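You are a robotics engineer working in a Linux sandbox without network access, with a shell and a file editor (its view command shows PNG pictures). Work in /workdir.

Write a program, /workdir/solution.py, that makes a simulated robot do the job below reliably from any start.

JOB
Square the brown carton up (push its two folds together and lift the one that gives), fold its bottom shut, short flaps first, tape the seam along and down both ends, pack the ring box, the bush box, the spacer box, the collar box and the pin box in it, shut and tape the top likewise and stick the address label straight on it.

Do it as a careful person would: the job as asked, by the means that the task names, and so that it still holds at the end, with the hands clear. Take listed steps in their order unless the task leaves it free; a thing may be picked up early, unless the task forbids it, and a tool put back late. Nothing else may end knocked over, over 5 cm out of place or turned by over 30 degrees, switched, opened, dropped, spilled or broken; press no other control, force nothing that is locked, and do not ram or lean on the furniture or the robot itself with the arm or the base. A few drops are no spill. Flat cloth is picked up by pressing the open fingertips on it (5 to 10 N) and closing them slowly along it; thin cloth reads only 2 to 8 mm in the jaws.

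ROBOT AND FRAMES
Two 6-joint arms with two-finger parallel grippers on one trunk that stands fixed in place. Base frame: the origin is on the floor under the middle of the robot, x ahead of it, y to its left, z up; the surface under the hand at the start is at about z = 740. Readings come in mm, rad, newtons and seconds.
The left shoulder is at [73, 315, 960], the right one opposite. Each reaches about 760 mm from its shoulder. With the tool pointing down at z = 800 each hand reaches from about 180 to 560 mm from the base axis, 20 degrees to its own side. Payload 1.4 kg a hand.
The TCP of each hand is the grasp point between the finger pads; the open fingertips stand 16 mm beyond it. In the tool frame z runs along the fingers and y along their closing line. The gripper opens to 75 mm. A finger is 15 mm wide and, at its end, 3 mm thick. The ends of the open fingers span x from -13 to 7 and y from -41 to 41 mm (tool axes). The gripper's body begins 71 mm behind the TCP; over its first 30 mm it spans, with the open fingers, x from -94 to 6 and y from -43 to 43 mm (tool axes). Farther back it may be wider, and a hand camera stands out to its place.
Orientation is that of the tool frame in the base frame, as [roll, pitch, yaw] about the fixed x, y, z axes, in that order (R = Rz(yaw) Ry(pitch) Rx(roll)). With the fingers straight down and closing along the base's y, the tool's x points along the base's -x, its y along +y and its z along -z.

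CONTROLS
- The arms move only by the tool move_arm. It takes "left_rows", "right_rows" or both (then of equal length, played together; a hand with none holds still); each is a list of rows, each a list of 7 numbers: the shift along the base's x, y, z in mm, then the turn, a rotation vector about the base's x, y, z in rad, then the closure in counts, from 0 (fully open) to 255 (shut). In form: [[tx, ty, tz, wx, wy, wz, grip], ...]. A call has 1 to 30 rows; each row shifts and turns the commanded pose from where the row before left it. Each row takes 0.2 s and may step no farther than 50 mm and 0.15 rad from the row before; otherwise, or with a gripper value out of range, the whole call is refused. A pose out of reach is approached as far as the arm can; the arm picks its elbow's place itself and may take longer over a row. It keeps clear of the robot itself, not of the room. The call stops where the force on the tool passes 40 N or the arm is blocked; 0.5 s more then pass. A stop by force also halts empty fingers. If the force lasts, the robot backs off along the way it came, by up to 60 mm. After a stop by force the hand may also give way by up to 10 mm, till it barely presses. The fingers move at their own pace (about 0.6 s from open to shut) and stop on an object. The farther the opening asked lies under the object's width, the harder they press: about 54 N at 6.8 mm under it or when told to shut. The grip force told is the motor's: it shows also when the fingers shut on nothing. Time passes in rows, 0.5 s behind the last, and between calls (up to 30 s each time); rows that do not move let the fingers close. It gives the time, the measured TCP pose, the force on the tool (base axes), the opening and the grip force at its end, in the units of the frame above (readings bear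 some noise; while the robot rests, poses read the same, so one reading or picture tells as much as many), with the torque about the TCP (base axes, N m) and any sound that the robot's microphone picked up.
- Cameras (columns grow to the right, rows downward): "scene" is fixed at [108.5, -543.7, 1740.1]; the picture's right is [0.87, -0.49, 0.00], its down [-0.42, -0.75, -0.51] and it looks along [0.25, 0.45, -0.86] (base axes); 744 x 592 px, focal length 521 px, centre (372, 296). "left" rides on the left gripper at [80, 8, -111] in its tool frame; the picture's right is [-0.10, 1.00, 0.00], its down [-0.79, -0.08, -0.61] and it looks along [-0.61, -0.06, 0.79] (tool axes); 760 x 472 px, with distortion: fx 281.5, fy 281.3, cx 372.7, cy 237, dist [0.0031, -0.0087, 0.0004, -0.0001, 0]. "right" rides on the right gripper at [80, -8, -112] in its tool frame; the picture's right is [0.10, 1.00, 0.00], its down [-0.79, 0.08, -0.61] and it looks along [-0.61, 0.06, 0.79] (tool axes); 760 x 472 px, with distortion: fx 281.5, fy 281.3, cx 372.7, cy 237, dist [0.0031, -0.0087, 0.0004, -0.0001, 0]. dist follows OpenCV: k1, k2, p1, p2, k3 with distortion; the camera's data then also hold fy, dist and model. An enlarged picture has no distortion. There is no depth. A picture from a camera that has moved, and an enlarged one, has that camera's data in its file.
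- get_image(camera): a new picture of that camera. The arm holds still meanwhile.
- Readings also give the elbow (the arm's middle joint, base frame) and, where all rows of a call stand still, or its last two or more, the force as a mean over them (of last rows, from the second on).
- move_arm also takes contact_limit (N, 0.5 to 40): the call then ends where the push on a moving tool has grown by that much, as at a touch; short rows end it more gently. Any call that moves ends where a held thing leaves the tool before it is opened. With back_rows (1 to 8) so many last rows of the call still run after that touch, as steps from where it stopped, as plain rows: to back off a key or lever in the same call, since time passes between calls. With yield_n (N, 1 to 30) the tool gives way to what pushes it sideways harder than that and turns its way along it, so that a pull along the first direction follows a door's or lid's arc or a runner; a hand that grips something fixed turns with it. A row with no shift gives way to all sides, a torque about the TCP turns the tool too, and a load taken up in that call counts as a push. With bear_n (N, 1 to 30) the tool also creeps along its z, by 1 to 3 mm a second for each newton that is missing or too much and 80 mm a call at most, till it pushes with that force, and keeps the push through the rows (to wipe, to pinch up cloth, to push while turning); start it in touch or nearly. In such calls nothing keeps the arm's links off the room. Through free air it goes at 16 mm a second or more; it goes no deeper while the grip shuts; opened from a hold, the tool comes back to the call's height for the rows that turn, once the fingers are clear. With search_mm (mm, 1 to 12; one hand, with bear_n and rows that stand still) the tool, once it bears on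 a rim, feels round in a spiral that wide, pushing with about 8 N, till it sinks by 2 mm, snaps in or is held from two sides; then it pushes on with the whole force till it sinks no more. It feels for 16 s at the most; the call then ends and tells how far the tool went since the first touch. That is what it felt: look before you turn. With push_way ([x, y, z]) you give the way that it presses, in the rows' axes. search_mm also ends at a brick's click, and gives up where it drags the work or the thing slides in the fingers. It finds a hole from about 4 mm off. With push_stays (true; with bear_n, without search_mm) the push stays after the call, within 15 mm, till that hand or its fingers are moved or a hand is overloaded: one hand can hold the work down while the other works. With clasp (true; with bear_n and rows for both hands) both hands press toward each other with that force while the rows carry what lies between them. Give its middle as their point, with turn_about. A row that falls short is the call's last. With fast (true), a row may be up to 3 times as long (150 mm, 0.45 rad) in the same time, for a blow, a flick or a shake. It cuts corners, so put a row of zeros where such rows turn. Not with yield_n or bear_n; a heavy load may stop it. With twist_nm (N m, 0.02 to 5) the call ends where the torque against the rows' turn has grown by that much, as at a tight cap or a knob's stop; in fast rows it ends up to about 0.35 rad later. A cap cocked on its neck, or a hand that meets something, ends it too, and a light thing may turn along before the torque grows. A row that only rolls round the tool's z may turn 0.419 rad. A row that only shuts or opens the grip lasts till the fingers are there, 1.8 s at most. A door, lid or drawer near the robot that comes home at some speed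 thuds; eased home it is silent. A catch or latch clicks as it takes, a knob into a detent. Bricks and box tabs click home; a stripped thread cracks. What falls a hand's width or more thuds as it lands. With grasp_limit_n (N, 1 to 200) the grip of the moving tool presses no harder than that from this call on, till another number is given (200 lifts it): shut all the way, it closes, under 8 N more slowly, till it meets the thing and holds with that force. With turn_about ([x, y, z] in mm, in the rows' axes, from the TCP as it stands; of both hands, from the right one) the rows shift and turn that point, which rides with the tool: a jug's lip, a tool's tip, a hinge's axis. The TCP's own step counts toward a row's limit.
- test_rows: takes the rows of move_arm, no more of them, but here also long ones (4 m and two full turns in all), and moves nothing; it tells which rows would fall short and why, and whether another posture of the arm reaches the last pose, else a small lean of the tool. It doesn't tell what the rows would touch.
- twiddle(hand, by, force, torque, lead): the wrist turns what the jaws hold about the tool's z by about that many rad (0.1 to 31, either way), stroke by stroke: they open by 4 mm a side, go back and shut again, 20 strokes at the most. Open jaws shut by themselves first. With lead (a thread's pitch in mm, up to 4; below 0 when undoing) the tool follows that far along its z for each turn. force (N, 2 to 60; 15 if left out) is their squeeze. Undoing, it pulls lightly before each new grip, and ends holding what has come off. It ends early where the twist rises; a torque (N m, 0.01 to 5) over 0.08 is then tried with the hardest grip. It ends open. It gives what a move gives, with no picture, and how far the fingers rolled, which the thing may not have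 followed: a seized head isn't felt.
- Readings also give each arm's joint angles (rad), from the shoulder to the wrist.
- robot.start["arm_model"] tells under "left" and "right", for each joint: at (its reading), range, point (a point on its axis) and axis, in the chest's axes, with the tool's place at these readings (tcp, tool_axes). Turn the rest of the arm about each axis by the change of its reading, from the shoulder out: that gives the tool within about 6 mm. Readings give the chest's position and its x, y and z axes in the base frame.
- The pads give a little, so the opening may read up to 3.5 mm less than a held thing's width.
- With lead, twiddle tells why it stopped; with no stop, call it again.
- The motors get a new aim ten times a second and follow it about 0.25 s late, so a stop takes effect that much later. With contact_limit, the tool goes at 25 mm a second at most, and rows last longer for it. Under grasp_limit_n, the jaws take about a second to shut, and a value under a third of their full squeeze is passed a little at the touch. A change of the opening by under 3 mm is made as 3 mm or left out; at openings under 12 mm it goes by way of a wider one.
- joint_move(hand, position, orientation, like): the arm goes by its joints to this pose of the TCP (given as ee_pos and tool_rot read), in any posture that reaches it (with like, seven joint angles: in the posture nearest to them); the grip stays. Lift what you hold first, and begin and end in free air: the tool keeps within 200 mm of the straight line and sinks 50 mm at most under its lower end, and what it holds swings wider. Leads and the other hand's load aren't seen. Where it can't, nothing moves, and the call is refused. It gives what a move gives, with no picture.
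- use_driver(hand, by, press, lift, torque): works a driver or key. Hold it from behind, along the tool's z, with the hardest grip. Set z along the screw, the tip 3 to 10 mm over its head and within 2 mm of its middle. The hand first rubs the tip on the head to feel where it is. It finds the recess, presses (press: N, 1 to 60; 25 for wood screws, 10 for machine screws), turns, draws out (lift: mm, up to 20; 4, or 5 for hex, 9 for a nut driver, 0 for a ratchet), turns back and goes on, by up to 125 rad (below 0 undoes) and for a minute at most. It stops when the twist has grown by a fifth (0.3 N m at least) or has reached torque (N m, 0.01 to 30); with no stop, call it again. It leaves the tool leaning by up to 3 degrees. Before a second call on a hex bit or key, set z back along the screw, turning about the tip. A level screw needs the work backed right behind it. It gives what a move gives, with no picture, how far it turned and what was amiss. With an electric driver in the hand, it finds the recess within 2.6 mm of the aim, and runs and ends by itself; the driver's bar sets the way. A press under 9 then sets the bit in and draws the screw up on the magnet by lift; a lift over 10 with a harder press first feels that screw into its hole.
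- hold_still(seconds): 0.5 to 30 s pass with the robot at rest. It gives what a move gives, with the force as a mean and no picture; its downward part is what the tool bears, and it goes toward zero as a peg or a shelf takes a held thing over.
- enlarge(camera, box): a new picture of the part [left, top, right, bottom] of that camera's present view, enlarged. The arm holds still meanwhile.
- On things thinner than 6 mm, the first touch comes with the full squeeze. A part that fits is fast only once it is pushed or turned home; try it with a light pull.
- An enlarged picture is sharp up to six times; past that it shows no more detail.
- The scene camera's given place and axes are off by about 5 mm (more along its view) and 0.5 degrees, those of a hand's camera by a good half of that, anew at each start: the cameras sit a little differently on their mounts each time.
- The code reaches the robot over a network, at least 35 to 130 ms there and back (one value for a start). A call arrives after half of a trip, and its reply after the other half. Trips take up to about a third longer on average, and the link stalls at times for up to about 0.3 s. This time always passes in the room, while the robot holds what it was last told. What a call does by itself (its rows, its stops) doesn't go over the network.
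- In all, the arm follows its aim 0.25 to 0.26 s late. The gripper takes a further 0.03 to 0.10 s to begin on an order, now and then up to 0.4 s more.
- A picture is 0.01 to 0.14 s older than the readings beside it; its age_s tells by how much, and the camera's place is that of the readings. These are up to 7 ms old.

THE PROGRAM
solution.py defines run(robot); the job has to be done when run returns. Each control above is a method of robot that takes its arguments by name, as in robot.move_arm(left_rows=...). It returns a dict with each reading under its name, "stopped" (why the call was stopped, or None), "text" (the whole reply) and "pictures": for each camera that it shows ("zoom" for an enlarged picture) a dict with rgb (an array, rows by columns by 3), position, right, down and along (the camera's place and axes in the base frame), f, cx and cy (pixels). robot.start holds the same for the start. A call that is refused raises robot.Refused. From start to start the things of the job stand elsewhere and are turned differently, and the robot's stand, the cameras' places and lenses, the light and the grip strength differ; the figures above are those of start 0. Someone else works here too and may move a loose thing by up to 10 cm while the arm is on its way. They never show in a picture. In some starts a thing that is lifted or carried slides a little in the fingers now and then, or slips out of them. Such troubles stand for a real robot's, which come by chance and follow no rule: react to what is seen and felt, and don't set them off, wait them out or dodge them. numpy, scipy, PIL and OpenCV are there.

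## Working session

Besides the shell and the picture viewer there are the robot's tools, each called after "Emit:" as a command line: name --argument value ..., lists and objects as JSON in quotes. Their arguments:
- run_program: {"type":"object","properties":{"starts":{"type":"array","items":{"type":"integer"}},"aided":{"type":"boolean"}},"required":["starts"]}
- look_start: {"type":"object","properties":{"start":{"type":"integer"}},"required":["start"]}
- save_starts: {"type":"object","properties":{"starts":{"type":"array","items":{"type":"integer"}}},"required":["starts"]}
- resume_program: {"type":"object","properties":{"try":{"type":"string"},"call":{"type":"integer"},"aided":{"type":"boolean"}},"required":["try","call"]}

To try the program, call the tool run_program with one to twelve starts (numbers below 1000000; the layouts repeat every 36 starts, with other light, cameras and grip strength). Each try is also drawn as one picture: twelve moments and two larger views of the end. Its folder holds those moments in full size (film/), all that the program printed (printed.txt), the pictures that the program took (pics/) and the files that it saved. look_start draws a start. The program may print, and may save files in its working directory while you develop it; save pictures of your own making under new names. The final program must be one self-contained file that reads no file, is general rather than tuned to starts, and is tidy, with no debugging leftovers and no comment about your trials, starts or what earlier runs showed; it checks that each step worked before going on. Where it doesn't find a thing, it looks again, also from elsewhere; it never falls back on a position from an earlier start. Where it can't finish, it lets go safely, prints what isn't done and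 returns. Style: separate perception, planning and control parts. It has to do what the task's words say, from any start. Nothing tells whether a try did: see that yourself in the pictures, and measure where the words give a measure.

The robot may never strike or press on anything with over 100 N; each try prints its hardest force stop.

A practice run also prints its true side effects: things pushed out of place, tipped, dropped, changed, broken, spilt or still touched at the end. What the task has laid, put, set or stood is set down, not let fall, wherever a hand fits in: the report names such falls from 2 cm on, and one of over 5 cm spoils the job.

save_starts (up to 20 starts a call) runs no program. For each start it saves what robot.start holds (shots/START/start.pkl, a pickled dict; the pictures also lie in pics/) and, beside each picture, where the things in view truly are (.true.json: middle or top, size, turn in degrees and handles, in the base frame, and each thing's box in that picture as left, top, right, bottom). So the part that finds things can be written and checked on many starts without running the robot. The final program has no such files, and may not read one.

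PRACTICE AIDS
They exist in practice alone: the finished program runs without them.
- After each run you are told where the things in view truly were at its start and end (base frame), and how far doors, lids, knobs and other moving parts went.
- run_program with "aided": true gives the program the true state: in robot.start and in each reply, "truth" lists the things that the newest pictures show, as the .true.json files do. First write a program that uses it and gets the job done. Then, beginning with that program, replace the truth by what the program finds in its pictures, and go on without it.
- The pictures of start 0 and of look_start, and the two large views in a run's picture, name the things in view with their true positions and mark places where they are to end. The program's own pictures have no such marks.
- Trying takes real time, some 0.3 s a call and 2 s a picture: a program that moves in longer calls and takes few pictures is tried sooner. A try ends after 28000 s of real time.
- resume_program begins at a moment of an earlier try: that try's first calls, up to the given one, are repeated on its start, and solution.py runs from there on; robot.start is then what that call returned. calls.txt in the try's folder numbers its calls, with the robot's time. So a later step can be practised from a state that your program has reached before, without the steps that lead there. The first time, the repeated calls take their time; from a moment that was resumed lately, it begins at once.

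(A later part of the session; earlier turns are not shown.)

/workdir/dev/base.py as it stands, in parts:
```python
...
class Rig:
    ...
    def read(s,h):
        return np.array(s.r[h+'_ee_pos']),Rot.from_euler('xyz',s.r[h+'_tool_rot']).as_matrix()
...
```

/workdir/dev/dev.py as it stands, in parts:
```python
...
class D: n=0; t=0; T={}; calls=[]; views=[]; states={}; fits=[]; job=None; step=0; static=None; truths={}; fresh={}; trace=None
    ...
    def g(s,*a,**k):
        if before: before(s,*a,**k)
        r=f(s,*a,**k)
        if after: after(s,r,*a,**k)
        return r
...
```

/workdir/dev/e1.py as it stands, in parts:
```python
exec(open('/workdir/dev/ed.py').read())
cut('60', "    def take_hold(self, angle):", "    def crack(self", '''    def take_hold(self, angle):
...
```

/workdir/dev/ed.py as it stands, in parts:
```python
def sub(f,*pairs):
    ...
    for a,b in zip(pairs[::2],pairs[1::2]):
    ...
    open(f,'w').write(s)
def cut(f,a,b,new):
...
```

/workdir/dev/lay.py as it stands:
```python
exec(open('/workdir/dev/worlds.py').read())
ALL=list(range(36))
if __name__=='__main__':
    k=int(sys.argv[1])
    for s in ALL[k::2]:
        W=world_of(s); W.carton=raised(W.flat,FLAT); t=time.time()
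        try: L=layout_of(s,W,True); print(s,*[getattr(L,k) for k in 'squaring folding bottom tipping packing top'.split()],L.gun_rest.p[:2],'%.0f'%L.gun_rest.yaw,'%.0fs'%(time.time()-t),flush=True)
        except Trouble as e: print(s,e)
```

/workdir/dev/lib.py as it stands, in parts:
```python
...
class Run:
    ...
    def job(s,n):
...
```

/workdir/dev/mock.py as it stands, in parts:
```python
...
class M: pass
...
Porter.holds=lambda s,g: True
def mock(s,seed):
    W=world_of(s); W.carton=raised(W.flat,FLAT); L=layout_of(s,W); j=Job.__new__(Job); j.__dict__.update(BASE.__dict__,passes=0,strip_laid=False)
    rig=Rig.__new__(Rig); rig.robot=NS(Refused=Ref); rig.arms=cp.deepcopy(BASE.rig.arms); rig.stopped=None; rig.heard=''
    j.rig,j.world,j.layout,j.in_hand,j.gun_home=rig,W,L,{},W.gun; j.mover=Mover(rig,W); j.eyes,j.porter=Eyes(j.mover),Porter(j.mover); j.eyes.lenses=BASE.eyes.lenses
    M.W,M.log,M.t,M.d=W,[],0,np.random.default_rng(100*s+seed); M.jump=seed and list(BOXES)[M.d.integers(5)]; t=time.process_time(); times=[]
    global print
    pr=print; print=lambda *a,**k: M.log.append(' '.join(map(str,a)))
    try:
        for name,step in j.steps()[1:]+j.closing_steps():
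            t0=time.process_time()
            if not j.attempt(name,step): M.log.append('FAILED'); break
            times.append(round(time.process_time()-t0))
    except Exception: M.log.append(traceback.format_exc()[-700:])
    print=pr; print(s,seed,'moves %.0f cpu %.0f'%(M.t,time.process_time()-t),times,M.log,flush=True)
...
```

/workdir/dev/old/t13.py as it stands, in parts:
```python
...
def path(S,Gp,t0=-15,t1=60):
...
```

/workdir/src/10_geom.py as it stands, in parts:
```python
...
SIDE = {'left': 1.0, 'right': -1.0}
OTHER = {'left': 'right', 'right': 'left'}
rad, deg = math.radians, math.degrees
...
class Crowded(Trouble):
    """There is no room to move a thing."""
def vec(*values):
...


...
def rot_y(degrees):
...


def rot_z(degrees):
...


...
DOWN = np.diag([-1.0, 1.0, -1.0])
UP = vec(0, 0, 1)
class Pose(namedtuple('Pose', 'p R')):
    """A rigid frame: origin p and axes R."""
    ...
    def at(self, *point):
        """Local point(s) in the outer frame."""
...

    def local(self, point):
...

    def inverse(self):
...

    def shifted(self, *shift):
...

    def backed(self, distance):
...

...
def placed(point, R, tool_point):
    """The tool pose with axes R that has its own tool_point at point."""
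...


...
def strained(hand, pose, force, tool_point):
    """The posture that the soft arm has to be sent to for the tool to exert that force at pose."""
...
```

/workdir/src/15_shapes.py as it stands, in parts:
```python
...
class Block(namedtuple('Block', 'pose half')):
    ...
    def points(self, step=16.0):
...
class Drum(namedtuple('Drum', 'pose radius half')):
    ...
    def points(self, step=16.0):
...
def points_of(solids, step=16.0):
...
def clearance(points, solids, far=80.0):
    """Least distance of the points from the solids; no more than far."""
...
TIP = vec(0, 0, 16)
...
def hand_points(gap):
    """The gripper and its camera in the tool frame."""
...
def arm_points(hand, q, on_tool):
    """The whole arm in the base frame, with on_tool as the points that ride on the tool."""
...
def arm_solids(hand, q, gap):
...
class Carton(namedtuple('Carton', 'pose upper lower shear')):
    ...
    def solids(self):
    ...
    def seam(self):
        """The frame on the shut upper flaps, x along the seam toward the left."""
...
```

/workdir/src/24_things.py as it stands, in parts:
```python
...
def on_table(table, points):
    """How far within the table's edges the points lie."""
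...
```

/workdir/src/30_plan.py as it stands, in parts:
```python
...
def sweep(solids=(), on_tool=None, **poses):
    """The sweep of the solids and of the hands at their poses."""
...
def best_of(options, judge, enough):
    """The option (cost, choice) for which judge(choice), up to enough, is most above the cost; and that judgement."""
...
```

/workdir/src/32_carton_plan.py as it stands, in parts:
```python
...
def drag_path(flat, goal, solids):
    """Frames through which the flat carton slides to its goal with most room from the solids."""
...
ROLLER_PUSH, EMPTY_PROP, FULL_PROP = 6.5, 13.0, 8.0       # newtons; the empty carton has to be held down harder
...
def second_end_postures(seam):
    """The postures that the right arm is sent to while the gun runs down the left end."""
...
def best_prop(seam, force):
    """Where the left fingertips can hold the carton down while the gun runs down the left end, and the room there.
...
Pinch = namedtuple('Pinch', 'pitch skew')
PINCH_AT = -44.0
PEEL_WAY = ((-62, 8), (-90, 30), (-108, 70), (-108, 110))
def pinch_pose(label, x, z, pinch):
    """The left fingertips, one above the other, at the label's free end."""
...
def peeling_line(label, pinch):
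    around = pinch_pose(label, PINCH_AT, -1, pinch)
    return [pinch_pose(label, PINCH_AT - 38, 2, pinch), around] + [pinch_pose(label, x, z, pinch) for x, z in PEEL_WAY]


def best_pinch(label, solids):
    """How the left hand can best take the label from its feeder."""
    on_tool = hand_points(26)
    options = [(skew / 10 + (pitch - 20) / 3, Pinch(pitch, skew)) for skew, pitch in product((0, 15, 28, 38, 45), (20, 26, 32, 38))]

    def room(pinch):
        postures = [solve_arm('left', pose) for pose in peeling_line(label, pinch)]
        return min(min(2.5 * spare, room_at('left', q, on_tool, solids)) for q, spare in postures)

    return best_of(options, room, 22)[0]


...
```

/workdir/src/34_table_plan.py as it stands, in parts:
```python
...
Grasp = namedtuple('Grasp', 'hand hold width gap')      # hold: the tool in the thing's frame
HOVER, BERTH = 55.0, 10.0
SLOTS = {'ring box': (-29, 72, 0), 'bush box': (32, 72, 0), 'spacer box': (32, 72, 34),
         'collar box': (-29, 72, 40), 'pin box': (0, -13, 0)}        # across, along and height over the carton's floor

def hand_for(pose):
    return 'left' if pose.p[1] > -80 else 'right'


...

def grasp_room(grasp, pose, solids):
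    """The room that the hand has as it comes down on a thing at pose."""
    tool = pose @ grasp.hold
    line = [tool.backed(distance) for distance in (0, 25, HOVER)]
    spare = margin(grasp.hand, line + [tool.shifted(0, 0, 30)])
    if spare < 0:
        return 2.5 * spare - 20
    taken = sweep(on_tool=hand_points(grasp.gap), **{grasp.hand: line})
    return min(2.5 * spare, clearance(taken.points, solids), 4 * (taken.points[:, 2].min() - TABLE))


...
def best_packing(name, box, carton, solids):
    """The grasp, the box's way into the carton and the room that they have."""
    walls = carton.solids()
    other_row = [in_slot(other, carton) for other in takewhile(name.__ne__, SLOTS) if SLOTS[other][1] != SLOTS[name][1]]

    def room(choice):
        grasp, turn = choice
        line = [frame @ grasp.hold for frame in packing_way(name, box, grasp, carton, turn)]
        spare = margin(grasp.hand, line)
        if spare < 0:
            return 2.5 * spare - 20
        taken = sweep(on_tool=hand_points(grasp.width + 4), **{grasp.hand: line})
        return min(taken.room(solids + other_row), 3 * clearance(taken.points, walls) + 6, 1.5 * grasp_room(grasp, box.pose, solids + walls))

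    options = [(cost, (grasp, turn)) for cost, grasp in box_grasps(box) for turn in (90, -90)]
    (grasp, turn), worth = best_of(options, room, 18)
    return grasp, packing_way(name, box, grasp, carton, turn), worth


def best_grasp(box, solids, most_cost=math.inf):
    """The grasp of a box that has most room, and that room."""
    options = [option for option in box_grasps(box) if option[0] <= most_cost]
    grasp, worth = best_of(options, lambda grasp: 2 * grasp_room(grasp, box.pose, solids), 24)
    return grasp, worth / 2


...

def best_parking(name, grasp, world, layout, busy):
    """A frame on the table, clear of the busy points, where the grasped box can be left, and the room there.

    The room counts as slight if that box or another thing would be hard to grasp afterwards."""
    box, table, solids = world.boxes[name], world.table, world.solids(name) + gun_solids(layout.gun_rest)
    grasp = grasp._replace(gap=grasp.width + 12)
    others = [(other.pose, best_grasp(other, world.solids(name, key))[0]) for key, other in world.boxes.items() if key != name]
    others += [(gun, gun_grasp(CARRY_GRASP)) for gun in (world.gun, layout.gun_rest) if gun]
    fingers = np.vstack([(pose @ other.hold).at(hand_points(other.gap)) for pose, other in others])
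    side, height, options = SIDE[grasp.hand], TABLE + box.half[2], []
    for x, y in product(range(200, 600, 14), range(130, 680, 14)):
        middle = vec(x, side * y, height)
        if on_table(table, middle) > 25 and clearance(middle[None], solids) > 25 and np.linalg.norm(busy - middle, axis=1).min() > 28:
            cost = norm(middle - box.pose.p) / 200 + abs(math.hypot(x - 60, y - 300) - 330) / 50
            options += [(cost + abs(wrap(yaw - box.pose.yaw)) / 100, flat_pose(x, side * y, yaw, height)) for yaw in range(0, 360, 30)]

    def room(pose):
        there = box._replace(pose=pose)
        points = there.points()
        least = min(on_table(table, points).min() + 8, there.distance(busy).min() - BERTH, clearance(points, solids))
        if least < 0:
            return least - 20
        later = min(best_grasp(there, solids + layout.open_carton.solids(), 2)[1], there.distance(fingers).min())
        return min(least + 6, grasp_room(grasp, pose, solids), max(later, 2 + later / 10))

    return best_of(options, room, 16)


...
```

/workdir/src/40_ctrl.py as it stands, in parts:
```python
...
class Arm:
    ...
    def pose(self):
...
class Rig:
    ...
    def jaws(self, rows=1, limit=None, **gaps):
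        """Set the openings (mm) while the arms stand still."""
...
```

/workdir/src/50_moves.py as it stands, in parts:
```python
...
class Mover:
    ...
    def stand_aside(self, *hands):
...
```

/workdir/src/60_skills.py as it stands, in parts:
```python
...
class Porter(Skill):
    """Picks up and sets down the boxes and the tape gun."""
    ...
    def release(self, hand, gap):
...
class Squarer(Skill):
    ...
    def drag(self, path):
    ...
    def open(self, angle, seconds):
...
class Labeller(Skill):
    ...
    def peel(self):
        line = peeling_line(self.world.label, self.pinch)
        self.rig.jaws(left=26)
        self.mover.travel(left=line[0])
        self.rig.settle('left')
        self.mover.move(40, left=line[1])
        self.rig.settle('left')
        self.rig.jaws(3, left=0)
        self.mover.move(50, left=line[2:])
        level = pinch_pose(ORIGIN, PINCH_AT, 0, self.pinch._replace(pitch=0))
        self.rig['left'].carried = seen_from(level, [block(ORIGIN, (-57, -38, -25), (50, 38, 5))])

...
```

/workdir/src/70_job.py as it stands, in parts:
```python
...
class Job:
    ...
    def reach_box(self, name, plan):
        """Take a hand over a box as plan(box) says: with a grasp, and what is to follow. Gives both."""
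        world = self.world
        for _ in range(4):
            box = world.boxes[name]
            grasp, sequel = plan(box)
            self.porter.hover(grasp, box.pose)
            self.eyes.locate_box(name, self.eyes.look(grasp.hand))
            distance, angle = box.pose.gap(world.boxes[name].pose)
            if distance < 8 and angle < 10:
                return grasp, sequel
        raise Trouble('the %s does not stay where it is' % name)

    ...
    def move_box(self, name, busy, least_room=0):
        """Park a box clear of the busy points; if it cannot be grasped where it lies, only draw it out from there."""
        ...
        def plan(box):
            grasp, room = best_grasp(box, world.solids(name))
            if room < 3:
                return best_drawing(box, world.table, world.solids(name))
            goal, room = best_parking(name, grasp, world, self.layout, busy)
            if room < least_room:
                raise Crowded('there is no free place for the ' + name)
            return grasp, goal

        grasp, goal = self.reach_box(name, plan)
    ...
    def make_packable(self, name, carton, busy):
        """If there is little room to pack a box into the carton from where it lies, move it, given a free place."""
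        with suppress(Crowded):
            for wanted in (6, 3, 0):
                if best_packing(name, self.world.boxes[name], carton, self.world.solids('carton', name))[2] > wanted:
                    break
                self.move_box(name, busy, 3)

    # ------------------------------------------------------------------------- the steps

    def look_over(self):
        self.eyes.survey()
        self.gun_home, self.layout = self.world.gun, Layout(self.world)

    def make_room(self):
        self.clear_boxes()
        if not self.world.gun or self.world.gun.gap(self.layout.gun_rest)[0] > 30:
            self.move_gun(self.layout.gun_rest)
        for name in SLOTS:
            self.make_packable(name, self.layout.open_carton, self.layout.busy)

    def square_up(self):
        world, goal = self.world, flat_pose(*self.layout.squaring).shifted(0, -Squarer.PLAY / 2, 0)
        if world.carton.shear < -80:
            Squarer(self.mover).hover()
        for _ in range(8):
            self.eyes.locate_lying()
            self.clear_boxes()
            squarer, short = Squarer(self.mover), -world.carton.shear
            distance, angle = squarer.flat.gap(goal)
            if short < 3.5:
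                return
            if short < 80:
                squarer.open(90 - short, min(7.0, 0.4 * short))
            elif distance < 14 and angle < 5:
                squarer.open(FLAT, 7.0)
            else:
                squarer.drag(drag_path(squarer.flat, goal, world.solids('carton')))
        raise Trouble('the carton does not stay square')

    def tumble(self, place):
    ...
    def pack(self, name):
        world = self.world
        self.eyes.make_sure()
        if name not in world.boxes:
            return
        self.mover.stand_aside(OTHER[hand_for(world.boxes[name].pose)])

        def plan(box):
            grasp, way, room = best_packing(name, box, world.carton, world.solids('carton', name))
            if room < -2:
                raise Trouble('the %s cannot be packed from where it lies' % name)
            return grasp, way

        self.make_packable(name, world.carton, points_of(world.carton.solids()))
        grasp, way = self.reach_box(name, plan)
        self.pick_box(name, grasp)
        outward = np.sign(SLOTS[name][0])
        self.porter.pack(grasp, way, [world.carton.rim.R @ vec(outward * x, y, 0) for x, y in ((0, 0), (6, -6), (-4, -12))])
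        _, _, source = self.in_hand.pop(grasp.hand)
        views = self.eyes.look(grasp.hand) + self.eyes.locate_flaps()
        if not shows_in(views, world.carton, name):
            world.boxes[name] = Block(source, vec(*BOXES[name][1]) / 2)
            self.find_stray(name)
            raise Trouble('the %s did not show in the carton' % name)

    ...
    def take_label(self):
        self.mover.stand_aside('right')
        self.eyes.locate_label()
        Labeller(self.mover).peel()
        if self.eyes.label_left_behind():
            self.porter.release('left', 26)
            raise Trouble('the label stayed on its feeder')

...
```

```bash
cd /workdir; cp -r src bak/src_1715; cat > /tmp/e.py <<'E'
exec(open('dev/ed.py').read())
cut('34','def hand_for(pose):','def grasp_room','''def hands_for(pose):
    """The hands that may take a thing at pose, the handier one first."""
    return sorted((hand for hand in SIDE if SIDE[hand] * pose.p[1] > -130), key=lambda hand: -SIDE[hand] * (pose.p[1] + 80))


def box_grasps(box, hands):
    """Ways (cost, grasp) to take a box from above, across its width."""
    width = 2 * box.half[1]
    return [(2 * hands.index(hand) + abs(lean) / 6 + abs(shift) / 6 + (21 - play) / 2,
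             Grasp(hand, Pose(vec(shift, 0, box.half[2] - 3 - abs(lean) / 10), rot_z(turn) @ rot_y(lean) @ DOWN), width, width + play))
            for hand, turn, lean, shift, play in product(hands, (0, 180), (0, 12, -12, 25, -25, 40, -40), (0, 12, -12), (21, 14))]


''')
sub('34',"for cost, grasp in box_grasps(box) for turn","for cost, grasp in box_grasps(box, hands_for(box.pose)) for turn")
cut('34','def best_grasp(','def best_parking','''def best_grasp(box, solids, most_cost=math.inf, hands=None):
    """The grasp of a box that has most room, and that room."""
    options = [option for option in box_grasps(box, hands or hands_for(box.pose)) if option[0] <= most_cost]
    grasp, worth = best_of(options, lambda grasp: 2 * grasp_room(grasp, box.pose, solids), 24)
    return grasp, worth / 2


def best_drawing(box, table, solids):
    """Where shut fingertips can press on a box, and the frame that they draw it to so that it can be grasped."""
    top = box.pose.at(0, 0, box.half[2])

    def room(hand, touch, shift):
        taken = sweep(on_tool=hand_points(0), **{hand: [touch.backed(far).shifted(share * shift) for far in (0, HOVER) for share in (0, 0.5, 1)]})
        return min(taken.room(solids), 10 * (taken.points[:, 2].min() - top[2] + 7))

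    def gain(hand, touch, shift):
        stops = [box._replace(pose=box.pose.shifted(share * shift)) for share in (0.25, 0.5, 0.75, 1)]
        least = min(clearance(points_of(stops) + 4.5 * UP, solids) + 3, on_table(table, points_of(stops)).min())
        return best_grasp(stops[-1], solids, 4.5)[1] if least > 0 and room(hand, touch, shift) > 0 else -1000

    touches = [(lean / 4, placed(top, rot_z(way) @ rot_y(-lean) @ DOWN @ rot_z(spin), TIP))
               for lean, way, spin in product((10, 25, 38), range(0, 360, 30), range(0, 360, 45))]
    shifts = [(far / 20, rot_z(way) @ vec(far, 0, 0)) for way, far in product(range(0, 360, 15), (30, 55, 85, 120, 160))]
    for hand in hands_for(box.pose):
        touch, worth = best_of(touches, lambda touch: room(hand, touch, np.zeros(3)), 20)
        if worth > 0:
            shift, gained = best_of(shifts, lambda shift: gain(hand, touch, shift), 12)
            if gained > 5:
                return Grasp(hand, box.pose.inverse() @ touch, 0, 0), box.pose.shifted(shift)
    raise Crowded('the hand cannot get at the box')


''')
sub('70',"""            grasp, sequel = plan(box)
""","""            grasp, sequel = plan(box)
            self.mover.stand_aside(OTHER[grasp.hand])
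""","""        self.mover.stand_aside(OTHER[hand_for(world.boxes[name].pose)])
""","","""            grasp, room = best_grasp(box, world.solids(name))
            if room < 3:
                return best_drawing(box, world.table, world.solids(name))
            goal, room = best_parking(name, grasp, world, self.layout, busy)
            if room < least_room:
                raise Crowded('there is no free place for the ' + name)
            return grasp, goal
""","""            grasps = [best_grasp(box, world.solids(name), hands=[hand]) for hand in hands_for(box.pose)]
            grasps = [grasp for grasp, room in grasps if room >= 3]
            if not grasps:
                return best_drawing(box, world.table, world.solids(name))
            for grasp in grasps:
                goal, room = best_parking(name, grasp, world, self.layout, busy)
                if room >= least_room:
                    return grasp, goal
            raise Crowded('there is no free place for the ' + name)
""","""                self.move_box(name, busy, 3)
""","""                self.move_box(name, busy, 3)

    def free_boxes(self):
        \"\"\"While the carton lies flat, bring the boxes to where they can be packed from.\"\"\"
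        for name in SLOTS:
            self.make_packable(name, self.layout.open_carton, self.layout.busy)
""","""        for name in SLOTS:
            self.make_packable(name, self.layout.open_carton, self.layout.busy)

    def square_up""","""        self.free_boxes()

    def square_up""","""                squarer.drag(drag_path(squarer.flat, goal, world.solids('carton')))
""","""                squarer.drag(drag_path(squarer.flat, goal, world.solids('carton')))
                self.free_boxes()
""","self.porter.release('left', 26)","self.porter.release('left', PINCH_GAP)")
sub('32',"PINCH_AT = -44.0","PINCH_AT, PINCH_GAP = -44.0, 44.0","hand_points(26)","hand_points(PINCH_GAP)",
"around = pinch_pose(label, PINCH_AT, -1, pinch)","around = pinch_pose(label, PINCH_AT, -2, pinch)","PINCH_AT - 38, 2, pinch","PINCH_AT - 38, -2, pinch")
sub('60',"self.rig.jaws(left=26)","self.rig.jaws(left=PINCH_GAP)")
sub('dev/mock.py',"def mock(s,seed):","""_draw=Porter.draw
def draw_(s,t,p,g): M.log.append('draw %s lean %.0f %s->%s'%(t.hand,deg(math.acos(-t.hold.R[2,2])),p.p[:2].round(),g.p[:2].round())); _draw(s,t,p,g)
Porter.draw=draw_
_put=Porter.put
def put_(s,g,p,*a): g.width!=20 and M.log.append('put %s %s'%(g.hand[0],p.p[:2].round())); return _put(s,g,p,*a)
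Porter.put=put_
_pack=Porter.pack
def pack_(s,g,*a): g.hand=='right' and M.log.append('packR'); return _pack(s,g,*a)
Porter.pack=pack_
def mock(s,seed):""")
E
python3 /tmp/e.py && export OMP_NUM_THREADS=1 && (python3 dev/mock.py 0 0 31 14 7 > /tmp/m1.txt 2>&1 & python3 dev/mock.py 0 0 20 18 25 > /tmp/m2.txt 2>&1; wait; cat /tmp/m1.txt /tmp/m2.txt | cut -c1-700)
```

```text
31 0 moves 850 cpu 34 [5, 4, 3, 5, 3, 1, 1, 1, 1, 3, 1, 5, 1, 1, 0] ['put l [382. 354.]', 'put r [ 494. -466.]', 'draw left lean 38 [705. 170.]->[550. 211.]', 'put l [354. 452.]', 'put l [494. 312.]', "REACH right -1.0 in ['attempt', 'square_up', 'open', 'overbend', 'move']", 'put r [ 424. -326.]', 'packR']
14 0 moves 801 cpu 33 [6, 3, 3, 4, 3, 1, 1, 1, 1, 1, 1, 4, 1, 1, 0] ['put l [354. 340.]', 'draw left lean 38 [705. 174.]->[621. 259.]', 'put l [354. 522.]', 'packR']
7 0 moves 809 cpu 41 [14, 3, 3, 5, 3, 1, 2, 1, 1, 1, 1, 4, 1, 1, 0] ['put l [312. 522.]', 'put l [466. 326.]', 'put l [326. 340.]', 'packR']
20 0 moves 842 cpu 33 [5, 3, 3, 5, 3, 1, 1, 1, 1, 1, 1, 5, 1, 1, 0] ['put l [382. 396.]', 'put r [ 466. -494.]', 'put l [326. 494.]', 'draw left lean 25 [641. 170.]->[620. 149.]', 'put l [466. 326.]', 'packR']
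18 0 moves 838 cpu 38 [4, 9, 3, 4, 3, 1, 1, 1, 1, 1, 1, 4, 1, 3, 0] ['put l [326. 494.]', 'put l [480. 382.]', 'draw left lean 25 [650. 204.]->[611. 165.]', 'put l [312. 326.]', 'packR']
25 0 moves 794 cpu 32 [4, 3, 3, 4, 3, 1, 1, 1, 1, 1, 1, 4, 1, 3, 0] ['put r [ 522. -424.]', 'draw left lean 10 [616. 329.]->[595. 308.]', 'draw left lean 10 [539. 468.]->[492. 496.]', "REACH right -13.1 in ['mock', 'attempt', 'square_up', 'drag', 'move']", "REACH right -12.8 in ['mock', 'attempt', 'square_up', 'drag', 'move']", 'packR']
```

```bash
cd /workdir; sed -i 's/M.jump=seed and list(BOXES)\[M.d.integers(5)\];/M.jump=seed and (os.environ.get("JUMP") or list(BOXES)[M.d.integers(5)]);/' dev/mock.py; export OMP_NUM_THREADS=1; (JUMP='spacer box' nohup sh -c 'for k in 1 2; do python3 dev/mock.py 0 $k 20 31 14 18 33 7; done' > /tmp/m1.txt 2>&1 &) ; sed -n '/== 4/,$p' runs/097_start105/trace.txt | cut -c1-170 | grep -v "test every" | head -120
```

```text
 226   392s == 4 tape the bottom
 226   392s > carry 
 240   420s carton [ 478.8 -142.4   34.1] z 877 up 1.00 shear 0.5 l=91 r=90 n=42 f=37 fit 0.93 moved [-6.2 -2.4 -1.9] err [4.9 3.1 0.9] | bb=37 fb=47 lb=90 rb=91 lt=1 bw=
 240   420s > set_flaps
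 256   455s red tape gun [ 384.2 -367.   769. ] -80
 256   455s > pick right lean 0 gap 54 [ 384.2 -367.   769. ]/-80  4.0 [ 416.2 -462.9  769. ]
 261   468s    gap 21.9
 261   468s > first_end
 266   478s hold [52 0 0] 0 true tilt 91
 270   484s    roll (-134.7, -53.0, -15.0) [2.5 0. ] [-130.9    1.   -58.9]
 271   486s    roll (-134.7, -53.0, -15.0) [4.6 0. ] [-134.5    0.3  -59. ]
 272   487s    roll (-134.7, -53.0, -15.0) [7.2 0. ] [-134.1    0.2  -59.1]
 273   489s   ! heard: rip
 273   489s    roll (-131.7, -15, -15.0) (7.15, 0) [-133.1   -1.   -25.1]
 274   490s    roll (-137.7, -15, -15.0)  [-135.8    2.5  -22.6]
 283   506s > round_corner
 285   508s    roll (-104, 20, -15.0)  [-105.7   -2.    15.8]
 289   512s   ! heard: rip
 289   512s    roll (-105, 4.0, -12) [ 0.  -2.3] [-102.9   -1.7    6.5]
 291   514s    roll (-105, 4.0, -12) [ 0.  -4.2] [-104.5   -1.9    6.8]
 293   515s    roll (-105, 4.0, -12) [ 0.  -6.5] [-104.3   -2.7    6. ]
 295   518s   ! heard: rip
 295   518s    roll (-40, 4.0, -10) (0.5, -6.5) [-47.5  -5.    7.1]
 297   526s   ! heard: rip
 298   533s   ! heard: rip, rip, rip
 298   533s    roll (100, 4.0, 27) (0.5, -6.5) [100.4  -4.2   8.6]
 298   533s > second_end
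 299   538s   ! heard: rip
 299   538s    roll (146, -14, 62.0)  [146.8  -0.8 -17.8]
 304   549s    roll (138, -14, 62.0)  [137.5  -1.  -17.6]
 305   549s   test right hand would fall short: row 1, 2, 3 (row 1: the arm would meet the other arm; short by 9.0 mm and 0.035 rad; no clear posture reaches the last pos
 306   549s   test right hand would fall short: row 1, 2, 3 (row 1: the arm would meet the other arm; short by 9.0 mm and 0.035 rad; no clear posture reaches the last pos
 307   549s   test right hand would fall short: row 1, 3 (row 1: the arm would meet the other arm; short by 9.0 mm and 0.035 rad; no clear posture reaches the last pose f
 308   549s   test right hand would fall short: row 1 (row 1: the arm would meet the other arm; short by 9.0 mm and 0.035 rad; no clear posture reaches the last pose from
 309   549s   test right hand would fall short: row 1 (row 1: the arm would meet the other arm; short by 8.0 mm and 0.035 rad; no clear posture reaches the last pose from
 310   549s   test right hand would fall short: row 1 (row 1: the arm would meet the other arm; short by 8.0 mm and 0.035 rad; no clear posture reaches the last pose from
 311   549s   test right hand would fall short: row 1 (row 1: the arm would meet the other arm; short by 7.0 mm and 0.035 rad; no clear posture reaches the last pose from
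 312   549s   test right hand would fall short: row 1 (row 1: the arm would meet the other arm; short by 7.0 mm and 0.035 rad; no clear posture reaches the last pose from
 313   549s   test right hand would fall short: row 1 (row 1: the arm would meet the other arm; short by 7.0 mm and 0.035 rad; no clear posture reaches the last pose from
 314   549s   test right hand would fall short: row 1 (row 1: the arm would meet the other arm; short by 5.0 mm and 0.017 rad; no clear posture reaches the last pose from
 315   551s   ! right hand out of reach, approached as far as the arm can: row 1 (row 1: the arm would meet the other arm; short by 6.0 mm and 0.017 rad)
 315   551s PRINT tape the bottom: out of reach
 315   551s > recover
 317   555s   ! right hand out of reach, approached as far as the arm can: row 5 (row 5: the arm would meet the other arm; short by 7.0 mm and 0.0 rad)
 319   556s > put right lean 0 gap 54 [ 390. -360.  769.]/-80
 320   574s   ! heard: snap
 332   594s carton [ 479.1 -136.1   33.3] z 875 up 1.00 shear 2.3 l=87 r=86 n=77 f=92 fit 0.95 moved [ 0.2  6.3 -0.8] err [ 5.   2.4 -0.6] | bb=90 fb=90 lb=90 rb=91 lt=1 
 332   594s > set_flaps
 348   634s red tape gun [ 384.1 -359.7  769. ] -80
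 348   634s > pick right lean 0 gap 54 [ 384.1 -359.7  769. ]/-80  4.0 [ 415.5 -455.8  769. ]
 355   648s    gap 21.8
 355   648s > first_end
 359   657s hold [52 0 0] 0 true tilt 91
 362   662s    roll (-134.7, -53.0, -15.0) [2.5 0. ] [-131.6    2.   -56.9]
 363   664s    roll (-134.7, -53.0, -15.0) [4.6 0. ] [-134.3    0.4  -57.1]
 364   665s    roll (-134.7, -53.0, -15.0) [7.2 0. ] [-135.1   -0.1  -56.6]
 365   667s    roll (-131.7, -15, -15.0) (7.15, 0) [-134.3    1.5  -25.3]
 366   668s    roll (-137.7, -15, -15.0)  [-136.2    1.9  -18. ]
 367   669s    roll (-146.7, -18, -15.0)  [-143.7    1.6  -19.6]
 367   669s > step_aside -8 (-146.7, -53.0, -15.0)
 368   670s    roll (-146.7, -53.0, -15.0)  [-145.5    1.4  -52.8]
 369   672s    roll (-134.7, -53.0, -15.0) [2.5 0. ] [-135.5    0.7  -58.1]
 370   673s    roll (-134.7, -53.0, -15.0) [4.6 0. ] [-134.7    0.3  -58.6]
 371   674s    roll (-134.7, -53.0, -15.0) [7.2 0. ] [-133.9    0.5  -58.8]
 372   676s    roll (-131.7, -15, -15.0) (7.15, 0) [-132.8    1.3  -25. ]
 373   677s    roll (-137.7, -15, -15.0)  [-135.8    2.1  -18.3]
 374   678s    roll (-146.7, -18, -15.0)  [-145.4    1.2  -19. ]
 374   678s > step_aside 16 (-146.7, -53.0, -15.0)
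 375   680s    roll (-146.7, -53.0, -15.0)  [-145.2   -0.2  -53. ]
 377   683s    roll (-134.7, -53.0, -15.0) [2.5 0. ] [-135.2    0.8  -56. ]
 378   684s    roll (-134.7, -53.0, -15.0) [4.6 0. ] [-134.5    0.2  -55.9]
 379   685s    roll (-134.7, -53.0, -15.0) [7.2 0. ] [-133.6   -0.4  -55.9]
 380   687s   ! heard: rip
 380   687s    roll (-131.7, -15, -15.0) (7.15, 0) [-131.8    1.9  -23.8]
 381   689s    roll (-137.7, -15, -15.0)  [-137.3    2.2  -19.3]
 390   703s > round_corner
 392   705s    roll (-104, 20, -15.0)  [-102.7   -0.    17.4]
 396   710s   ! heard: snap, rip
 396   710s    roll (-105, 4.0, -12) [ 0.  -2.3] [-102.3   -2.2    9. ]
 398   711s    roll (-105, 4.0, -12) [ 0.  -4.2] [-102.7   -2.     8.3]
 400   712s    roll (-105, 4.0, -12) [ 0.  -6.5] [-103.6   -2.3    8.3]
 402   715s   ! heard: rip, rip
 402   715s    roll (-40, 4.0, -10) (0.5, -6.5) [-48.   -5.8   9. ]
 404   719s   ! heard: snap
 404   719s    roll (-200, 35, -15.0)  [-196.6   -0.8   32.9]
 405   722s PRINT tape the bottom: the tape does not take
 405   722s > recover
 405   722s > put right lean 0 gap 54 [ 390. -360.  769.]/-80
 418   744s carton [ 481.  -141.8   30.7] z 875 up 1.00 shear 1.1 l=87 r=90 n=78 f=87 fit 0.95 moved [ 1.9 -5.7 -2.6] err [ 6.   0.7 -0.9] | bb=90 fb=90 lb=90 rb=91 lt=1 
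 418   744s > carry 
 432   766s carton [ 476.  -147.4   32.3] z 877 up 1.00 shear 1.4 l=86 r=90 n=78 f=87 fit 0.94 moved [-9.  -7.4 -3.7] err [6.1 1.5 0.9] | bb=90 fb=90 lb=90 rb=91 lt=1 bw=
 432   766s > carry 
 446   788s carton [ 489.5 -137.    36.7] z 876 up 1.00 shear 1.4 l=86 r=90 n=78 f=87 fit 0.95 moved [-4.5 -4.4 -3. ] err [ 6.   2.7 -0.2] | bb=90 fb=90 lb=90 rb=91 lt=1 
 446   788s > set_flaps
 462   825s red tape gun [ 384.  -361.5  769. ] -80
 462   825s > pick right lean 0 gap 54 [ 384.  -361.5  769. ]/-80  4.0 [ 415.9 -457.4  769. ]
 468   838s    gap 21.9
 468   838s > first_end
 473   850s hold [52 0 0] 0 true tilt 91
 477   856s    roll (-134.7, -53.0, -15.0) [2.5 0. ] [-132.1    0.4  -56. ]
 478   857s    roll (-134.7, -53.0, -15.0) [4.6 0. ] [-134.     0.2  -55.9]
 479   859s    roll (-134.7, -53.0, -15.0) [7.2 0. ] [-134.5   -0.2  -56.3]
 480   861s   ! heard: rip
 480   861s    roll (-131.7, -15, -15.0) (7.15, 0) [-134.     0.3  -21.6]
 481   862s    roll (-137.7, -15, -15.0)  [-136.1    2.2  -17.4]
 490   876s > round_corner
 492   878s    roll (-104, 20, -15.0)  [-103.4    0.2   17.8]
 496   883s   ! heard: snap, rip
 496   883s    roll (-105, 4.0, -12) [ 0.  -2.3] [-101.6   -0.7    8.2]
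 498   884s    roll (-105, 4.0, -12) [ 0.  -4.2] [-102.8   -1.2    7.5]
 500   885s    roll (-105, 4.0, -12) [ 0.  -6.5] [-103.3   -1.3    7.5]
 502   888s   ! heard: rip, rip
 502   888s    roll (-40, 4.0, -10) (0.5, -6.5) [-47.2  -3.8   8.5]
 504   892s   ! heard: snap
 504   892s    roll (-200, 35, -15.0)  [-199.     0.7   34.5]
 505   895s PRINT tape the bottom: the tape does not take
 505   895s > recover
 505   895s > put right lean 0 gap 54 [ 390. -360.  769.]/-80
 518   917s carton [ 489.7 -141.    35.2] z 875 up 1.00 shear 1.2 l=86 r=91 n=78 f=89 fit 0.95 moved [ 0.1 -4.  -1.5] err [ 6.2  1.7 -1.4] | bb=90 fb=90 lb=90 rb=91 lt=1 
 518   917s > set_flaps
```

```bash
cd /workdir; sed -n '/^TAPE_GRASP/,/^def label_frame/p' src/32_carton_plan.py; cat runs/097_start*/trace.txt | grep '  test' | sed 's/^ *[0-9]* *[0-9]*s//' | sort | uniq -c | sort -rn | head -5 | cut -c1-250
```

```text
TAPE_GRASP = Pose(vec(52, 0, 0), rot_z(180) @ DOWN)       # the right hand in the gun's frame, to tape ...
CARRY_GRASP = Pose(vec(10, 0, 0), DOWN)                   # ... and to lay the gun somewhere else
TAB = 53.0                                                # how far down the end walls the roller runs ...
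WALL = LENGTH / 2 + 2.7 + ROLLER_RADIUS                   # ... and its u there
SEAM_AIM = ROLLER_RADIUS - 8                              # the roller's z is aimed this low, so that it never hovers
START_LEAN, END_LEAN, ROOF_AT = -15.0, 62.0, 25.0
ROLLER_PUSH, EMPTY_PROP, FULL_PROP = 6.5, 13.0, 8.0       # newtons; the empty carton has to be held down harder
ROLLER_WAY = ((-200, -25, -20), (-WALL, -TAB, START_LEAN), (-WALL, 18, START_LEAN), (0, 12, 0), (100, 12, 27),
              (142, 17, 50), (146, -14, END_LEAN), (WALL, -TAB, END_LEAN), (190, -10, 58), (200, 60, 45))


def gun_over(seam, u, z, lean):
    """The gun with its roller at (u, z) in the seam's frame and its handle leaning toward +u."""
    x, y = vec(-sin(lean), 0, -cos(lean)), vec(-cos(lean), 0, sin(lean))
    return seam @ placed((u, 0, z), np.column_stack([x, y, np.cross(x, y)]), ROLLER)


def roof_pose(seam, u, z):
    """The open left hand astride the seam."""
    return seam @ placed((ROOF_AT + u, 0, z), axes((-sin(48), 0, -cos(48)), (1, 0, 0)), (3, 0, 16))


def taping_body(seam, u, z, lean):
    return Body('right', solve_arm('right', gun_over(seam, u, z, lean) @ TAPE_GRASP)[0], 20, gun_solids(TAPE_GRASP.inverse()))


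def second_end_postures(seam):
    """The postures that the right arm is sent to while the gun runs down the left end."""
    return [strained('right', gun_over(seam, *place) @ TAPE_GRASP, -push * seam.R[:, 0], TAPE_GRASP.local(ROLLER))
            for place, push in zip((ROLLER_WAY[6], ROLLER_WAY[6], ROLLER_WAY[7], ROLLER_WAY[7]), (0, ROLLER_PUSH, ROLLER_PUSH, 0))]


def best_prop(seam, force):
    """Where the left fingertips can hold the carton down while the gun runs down the left end, and the room there.

    The robot keeps the arms apart as they are sent, so the strained postures count too."""
    on_tool = hand_points(10)
    solids = [solid for place in ROLLER_WAY[6:8] for solid in body_solids(taping_body(seam, *place))]
    sent = [solid for q in second_end_postures(seam) for solid in arm_solids('right', q, 20)]
    options = [(lean / 6 + abs(w) * force / 60, placed(seam.at(u, w, 0), rot_z(yaw) @ rot_y(-lean) @ DOWN @ rot_z(spin), TIP))
               for u, w, (yaw, spin), lean in product((20, 70), (-60, -30, 0), ((-95, -45), (-85, 45), (-60, 45), (-20, -45)), (35, 45))]

    def room(pose):
        least = min(2.5 * margin('left', [pose, pose.shifted(0, 0, 25)]), clearance(arm_points('left', solve_arm('left', pose)[0], on_tool), solids))
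        return min(least, clearance(arm_points('left', strained('left', pose, -force * UP, TIP), on_tool), sent) - 10) if least > 0 else least

    return best_of(options, room, 28)


def taping_sweep(carton, prop):
    seam = carton.seam
    out = (sweep(carton.solids(), hand_points(72), left=[roof_pose(seam, 0, z) for z in (0, 90)])
           | sweep(on_tool=body_points(taping_body(seam, *ROLLER_WAY[0])), right=[gun_over(seam, *place) @ TAPE_GRASP for place in ROLLER_WAY]))
    return out._replace(spare=min(out.spare, best_prop(seam, prop)[1])) if out.spare > 0 else out


def label_frame(carton):
    201    test every row is in reach
      3    test right hand would fall short: row 1 (row 1: the arm would meet the other arm; short by 7.0 mm and 0.035 rad; no clear posture reaches the last pose from here)
      2    test right hand would fall short: row 2 (row 2: the arm would meet the other arm; short by 15.0 mm and 0.035 rad; no clear posture reaches the last pose from here)
      2    test right hand would fall short: row 1, 2, 3 (row 1: the arm would meet the other arm; short by 9.0 mm and 0.035 rad; no clear posture reaches the last pose from here)
      2    test right hand would fall short: row 1 (row 1: the arm would meet the other arm; short by 8.0 mm and 0.035 rad; no clear posture reaches the last pose from here)
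```

```bash
cd /workdir; cat > /tmp/a.py <<'E'
exec(open('dev/lib.py').read())
import glob
for d in sorted(glob.glob('runs/09[4-7]_*')):
    if not os.path.exists(d+'/trace.txt'): continue
    L=open(d+'/trace.txt').read().split('\n')
    P=[int(l.split()[0]) for l in L if '> second_end' in l]
    if not P: continue
    R=Run(d.split('/')[1])
    for p in P:
        j=R.job(p); seam=j.world.carton.seam; f=EMPTY_PROP if seam.p[2]>900 else FULL_PROP
        pose,room=best_prop(seam,f); bad=[l[:200] for l in L if 'other arm' in l and p<=int(l.split()[0])<p+40]
        on=hand_points(10); ql=strained('left',pose,-f*UP,TIP); pts=arm_points('left',ql,on)
        cl=[[round(clearance(pts,[s])) for s in arm_solids('right',q,20)] for q in second_end_postures(seam)]
        m=np.array(cl)
        print(d[5:],p,j.world.carton.place,f,'prop',seam.local(pose.at(TIP))[:2],'room %.0f'%room,'per posture',m.min(1),'solid',m.min(0).argmin(),len(bad))
E
python3 /tmp/a.py; grep -n -A22 '^def arm_solids' src/*.py | cut -d- -f3-;  grep -n -A12 '^def strained' src/*.py | cut -d- -f3-; grep -n -A10 '^def arm_points' src/*.py | cut -d- -f3-
```

```text
094_start41 287 [ 462.9 -117.2   40.5] 13.0 prop [20.  0.] room 21 per posture [32 53 65 62] solid 3 1
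094_start41 364 [ 459.4 -115.3   40. ] 13.0 prop [20. -0.] room 20 per posture [30 52 64 60] solid 3 1
094_start41 438 [ 460.5 -118.1   39.2] 13.0 prop [20.  0.] room 19 per posture [29 50 64 59] solid 3 1
094_start41 513 [ 462.9 -116.    38.1] 13.0 prop [20. -0.] room 17 per posture [27 49 62 58] solid 3 2
094_start41 589 [ 460.2 -112.    37.8] 13.0 prop [20.  0.] room 16 per posture [26 49 61 57] solid 3 1
094_start41 661 [ 464.  -109.6   37.4] 13.0 prop [20. -0.] room 15 per posture [25 48 60 56] solid 3 1
094_start45 305 [431.2 -84.9  38.7] 13.0 prop [20. -0.] room 17 per posture [27 51 59 55] solid 3 0
094_start45 644 [ 411.6 -109.3   26.1] 8.0 prop [20.  0.] room 15 per posture [25 27 53 48] solid 0 0
094_start50 353 [ 462.3 -120.8   40.3] 13.0 prop [20.  0.] room 22 per posture [33 55 66 63] solid 3 0
094_start50 714 [459.2 -88.6  37. ] 8.0 prop [20.  0.] room 35 per posture [45 59 65 78] solid 3 0
094_start50 796 [460.4 -89.   37. ] 8.0 prop [20. -0.] room 35 per posture [45 60 65 79] solid 3 0
094_start50 880 [458.6 -89.1  36.8] 8.0 prop [20. -0.] room 34 per posture [44 58 65 78] solid 3 0
094_start52 316 [ 427.3 -162.6   38.1] 13.0 prop [ 20. -30.] room 29 per posture [41 59 80 72] solid 12 0
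094_start52 668 [432.9 -88.1  27.7] 8.0 prop [20.  0.] room 14 per posture [24 24 51 45] solid 0 0
094_start58 292 [ 465.5 -117.    40.5] 13.0 prop [20.  0.] room 20 per posture [30 53 65 61] solid 3 0
094_start58 641 [433.8 -88.6  34.3] 8.0 prop [20.  0.] room 36 per posture [46 52 66 73] solid 3 0
094_start58 724 [434.  -88.4  34.5] 8.0 prop [20.  0.] room 35 per posture [45 52 66 74] solid 3 0
094_start58 804 [433.6 -85.6  34.3] 8.0 prop [20. -0.] room 35 per posture [45 52 66 73] solid 3 0
094_start58 885 [434.7 -87.5  34.6] 8.0 prop [20.  0.] room 36 per posture [46 54 66 75] solid 3 0
094_start58 964 [435.9 -88.7  35. ] 8.0 prop [20.  0.] room 35 per posture [45 56 66 76] solid 3 0
094_start58 1044 [436.4 -89.9  35.2] 8.0 prop [20.  0.] room 34 per posture [44 58 66 76] solid 3 0
094_start59 306 [ 449.1 -111.7   38.6] 13.0 prop [20. -0.] room 20 per posture [30 54 62 62] solid 3 0
094_start59 735 [437.8 -91.1  28.2] 8.0 prop [ 20. -60.] room 24 per posture [34 34 56 53] solid 0 0
094_start59 811 [437.  -91.2  27.3] 8.0 prop [20.  0.] room 13 per posture [23 24 53 44] solid 0 0
094_start59 887 [437.1 -92.   27.3] 8.0 prop [20.  0.] room 12 per posture [22 24 53 44] solid 0 0
094_start59 967 [435.3 -91.9  25.7] 8.0 prop [20. -0.] room 5 per posture [15 18 49 36] solid 0 0
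094_start59 1059 [435.1 -86.5  27. ] 8.0 prop [20. -0.] room 9 per posture [19 19 48 40] solid 0 0
094_start63 324 [ 443.1 -141.5   35.1] 13.0 prop [20.  0.] room 17 per posture [31 48 60 61] solid 3 0
094_start63 660 [432.2 -87.2  27.1] 8.0 prop [20.  0.] room 2 per posture [14 12 44 35] solid 0 0
094_start66 308 [448.9 -59.5  45.1] 13.0 prop [20.  0.] room 19 per posture [29 53 65 55] solid 3 0
094_start66 454 [451.7 -64.2  44.1] 13.0 prop [20. -0.] room 18 per posture [28 53 64 55] solid 3 0
094_start66 850 [ 416.2 -124.    28. ] 8.0 prop [20. -0.] room 20 per posture [30 33 61 56] solid 0 0
094_start66 972 [ 415.4 -112.9   30.1] 8.0 prop [20. -0.] room 32 per posture [42 44 67 66] solid 0 0
096_start59 637 [438.5 -91.1  29.3] 8.0 prop [20. -0.] room 16 per posture [27 29 55 48] solid 0 0
097_start100 309 [463.8 -93.3  39.5] 13.0 prop [20. -0.] room 16 per posture [43 35 57 68] solid 3 0
097_start100 677 [434.3 -96.4  34.9] 8.0 prop [20.  0.] room 35 per posture [45 57 65 77] solid 3 0
097_start100 767 [434.1 -95.2  34.6] 8.0 prop [20.  0.] room 34 per posture [44 55 65 76] solid 3 0
097_start103 292 [ 461.5 -117.5   42. ] 13.0 prop [20.  0.] room 24 per posture [35 56 67 66] solid 12 0
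097_start105 298 [ 478.8 -142.4   34.1] 13.0 prop [20. -0.] room 12 per posture [30 22 42 43] solid 0 12
097_start105 685 [ 488.8 -144.6   33.4] 13.0 prop [ 20. -30.] room 14 per posture [25 24 45 49] solid 3 8
097_start105 780 [ 479.7 -143.4   33.7] 13.0 prop [20.  0.] room 10 per posture [28 20 39 39] solid 0 10
097_start77 304 [ 469.1 -116.9   40.4] 13.0 prop [20.  0.] room 19 per posture [29 53 65 59] solid 3 0
097_start77 615 [440.2 -80.8  34.9] 8.0 prop [20.  0.] room 34 per posture [44 49 65 70] solid 3 0
097_start87 360 [ 465.4 -117.3   39.4] 13.0 prop [20.  0.] room 18 per posture [28 52 64 59] solid 3 0
097_start87 706 [430.3 -90.5  32.3] 8.0 prop [20. -0.] room 30 per posture [40 42 66 63] solid 0 0
097_start92 368 [ 460.1 -120.3   40.6] 13.0 prop [20. -0.] room 21 per posture [33 53 66 63] solid 3 0
097_start96 302 [451.9 -80.4  43.5] 13.0 prop [20. -0.] room 24 per posture [34 57 65 61] solid 12 0
097_start96 628 [434.1 -93.4  36.1] 8.0 prop [20. -0.] room 37 per posture [47 61 65 78] solid 3 0
097_start96 719 [432.9 -94.1  35.7] 8.0 prop [20. -0.] room 36 per posture [46 60 66 78] solid 3 0
097_start97 334 [ 463.9 -118.3   40.1] 13.0 prop [20.  0.] room 21 per posture [31 54 65 62] solid 3 0
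097_start97 667 [451.6 -89.3  32.6] 8.0 prop [20.  0.] room 25 per posture [35 36 60 58] solid 0 0
src/15_shapes.py:142:def arm_solids(hand, q, gap):
    links = arm_links(hand, q)
    fingers = [block(links[-1], (x, side * gap / 2, top), (6, side * (gap / 2 + thick), end))
               for top, end, x, thick in ((-5, 16, -24, 8), (-30, -5, -52, 17), (-55, -30, -92, 23))
               for side in (1, -1)]
    return link_solids(links) + palm_solids(links[-1]) + fingers


# ----------------------------------------------------------------------------- the things of the job

LENGTH, WIDTH, DEPTH, FLAP, CARD = 240.0, 170.0, 101.0, 86.0, 3.7
ENDS, SIDES = ('left', 'right'), ('near', 'far')
FLAP_TURN = {'far': 0, 'left': 90, 'near': 180, 'right': 270}
SHUT_FLAPS = dict.fromkeys(FLAP_TURN, 90.0)
STRAIGHT_FLAPS = dict.fromkeys(FLAP_TURN, 0.0)
FLAT = 2.0          # how far the end walls are raised while the carton lies flat
HALF_SHUT = 37.0    # from this angle on, a long flap can be pressed shut from above


class Carton(namedtuple('Carton', 'pose upper lower shear')):
    """The opened carton. Its frame lies amid the walls: x across, y along, z toward the upper flaps.

    A flap's angle is 0 in line with its wall and 90 when shut; shear is how far the walls are from square."""
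src/10_geom.py:207:def strained(hand, pose, force, tool_point):
    """The posture that the soft arm has to be sent to for the tool to exert that force at pose."""
    q = solve_arm(hand, pose)[0]
    return q + np.degrees(joint_torques(hand, q, wrench(pose, force, tool_point)) / JOINT_STIFFNESS)
src/15_shapes.py:136:def arm_points(hand, q, on_tool):
    """The whole arm in the base frame, with on_tool as the points that ride on the tool."""
    upper, fore, link, _, tool = arm_links(hand, q)
    return np.vstack([tool.at(on_tool)] + [frame.at(points) for frame, points in zip((link, fore, upper), LINK_POINTS)])


def arm_solids(hand, q, gap):
    links = arm_links(hand, q)
    fingers = [block(links[-1], (x, side * gap / 2, top), (6, side * (gap / 2 + thick), end))
               for top, end, x, thick in ((-5, 16, -24, 8), (-30, -5, -52, 17), (-55, -30, -92, 23))
               for side in (1, -1)]
```

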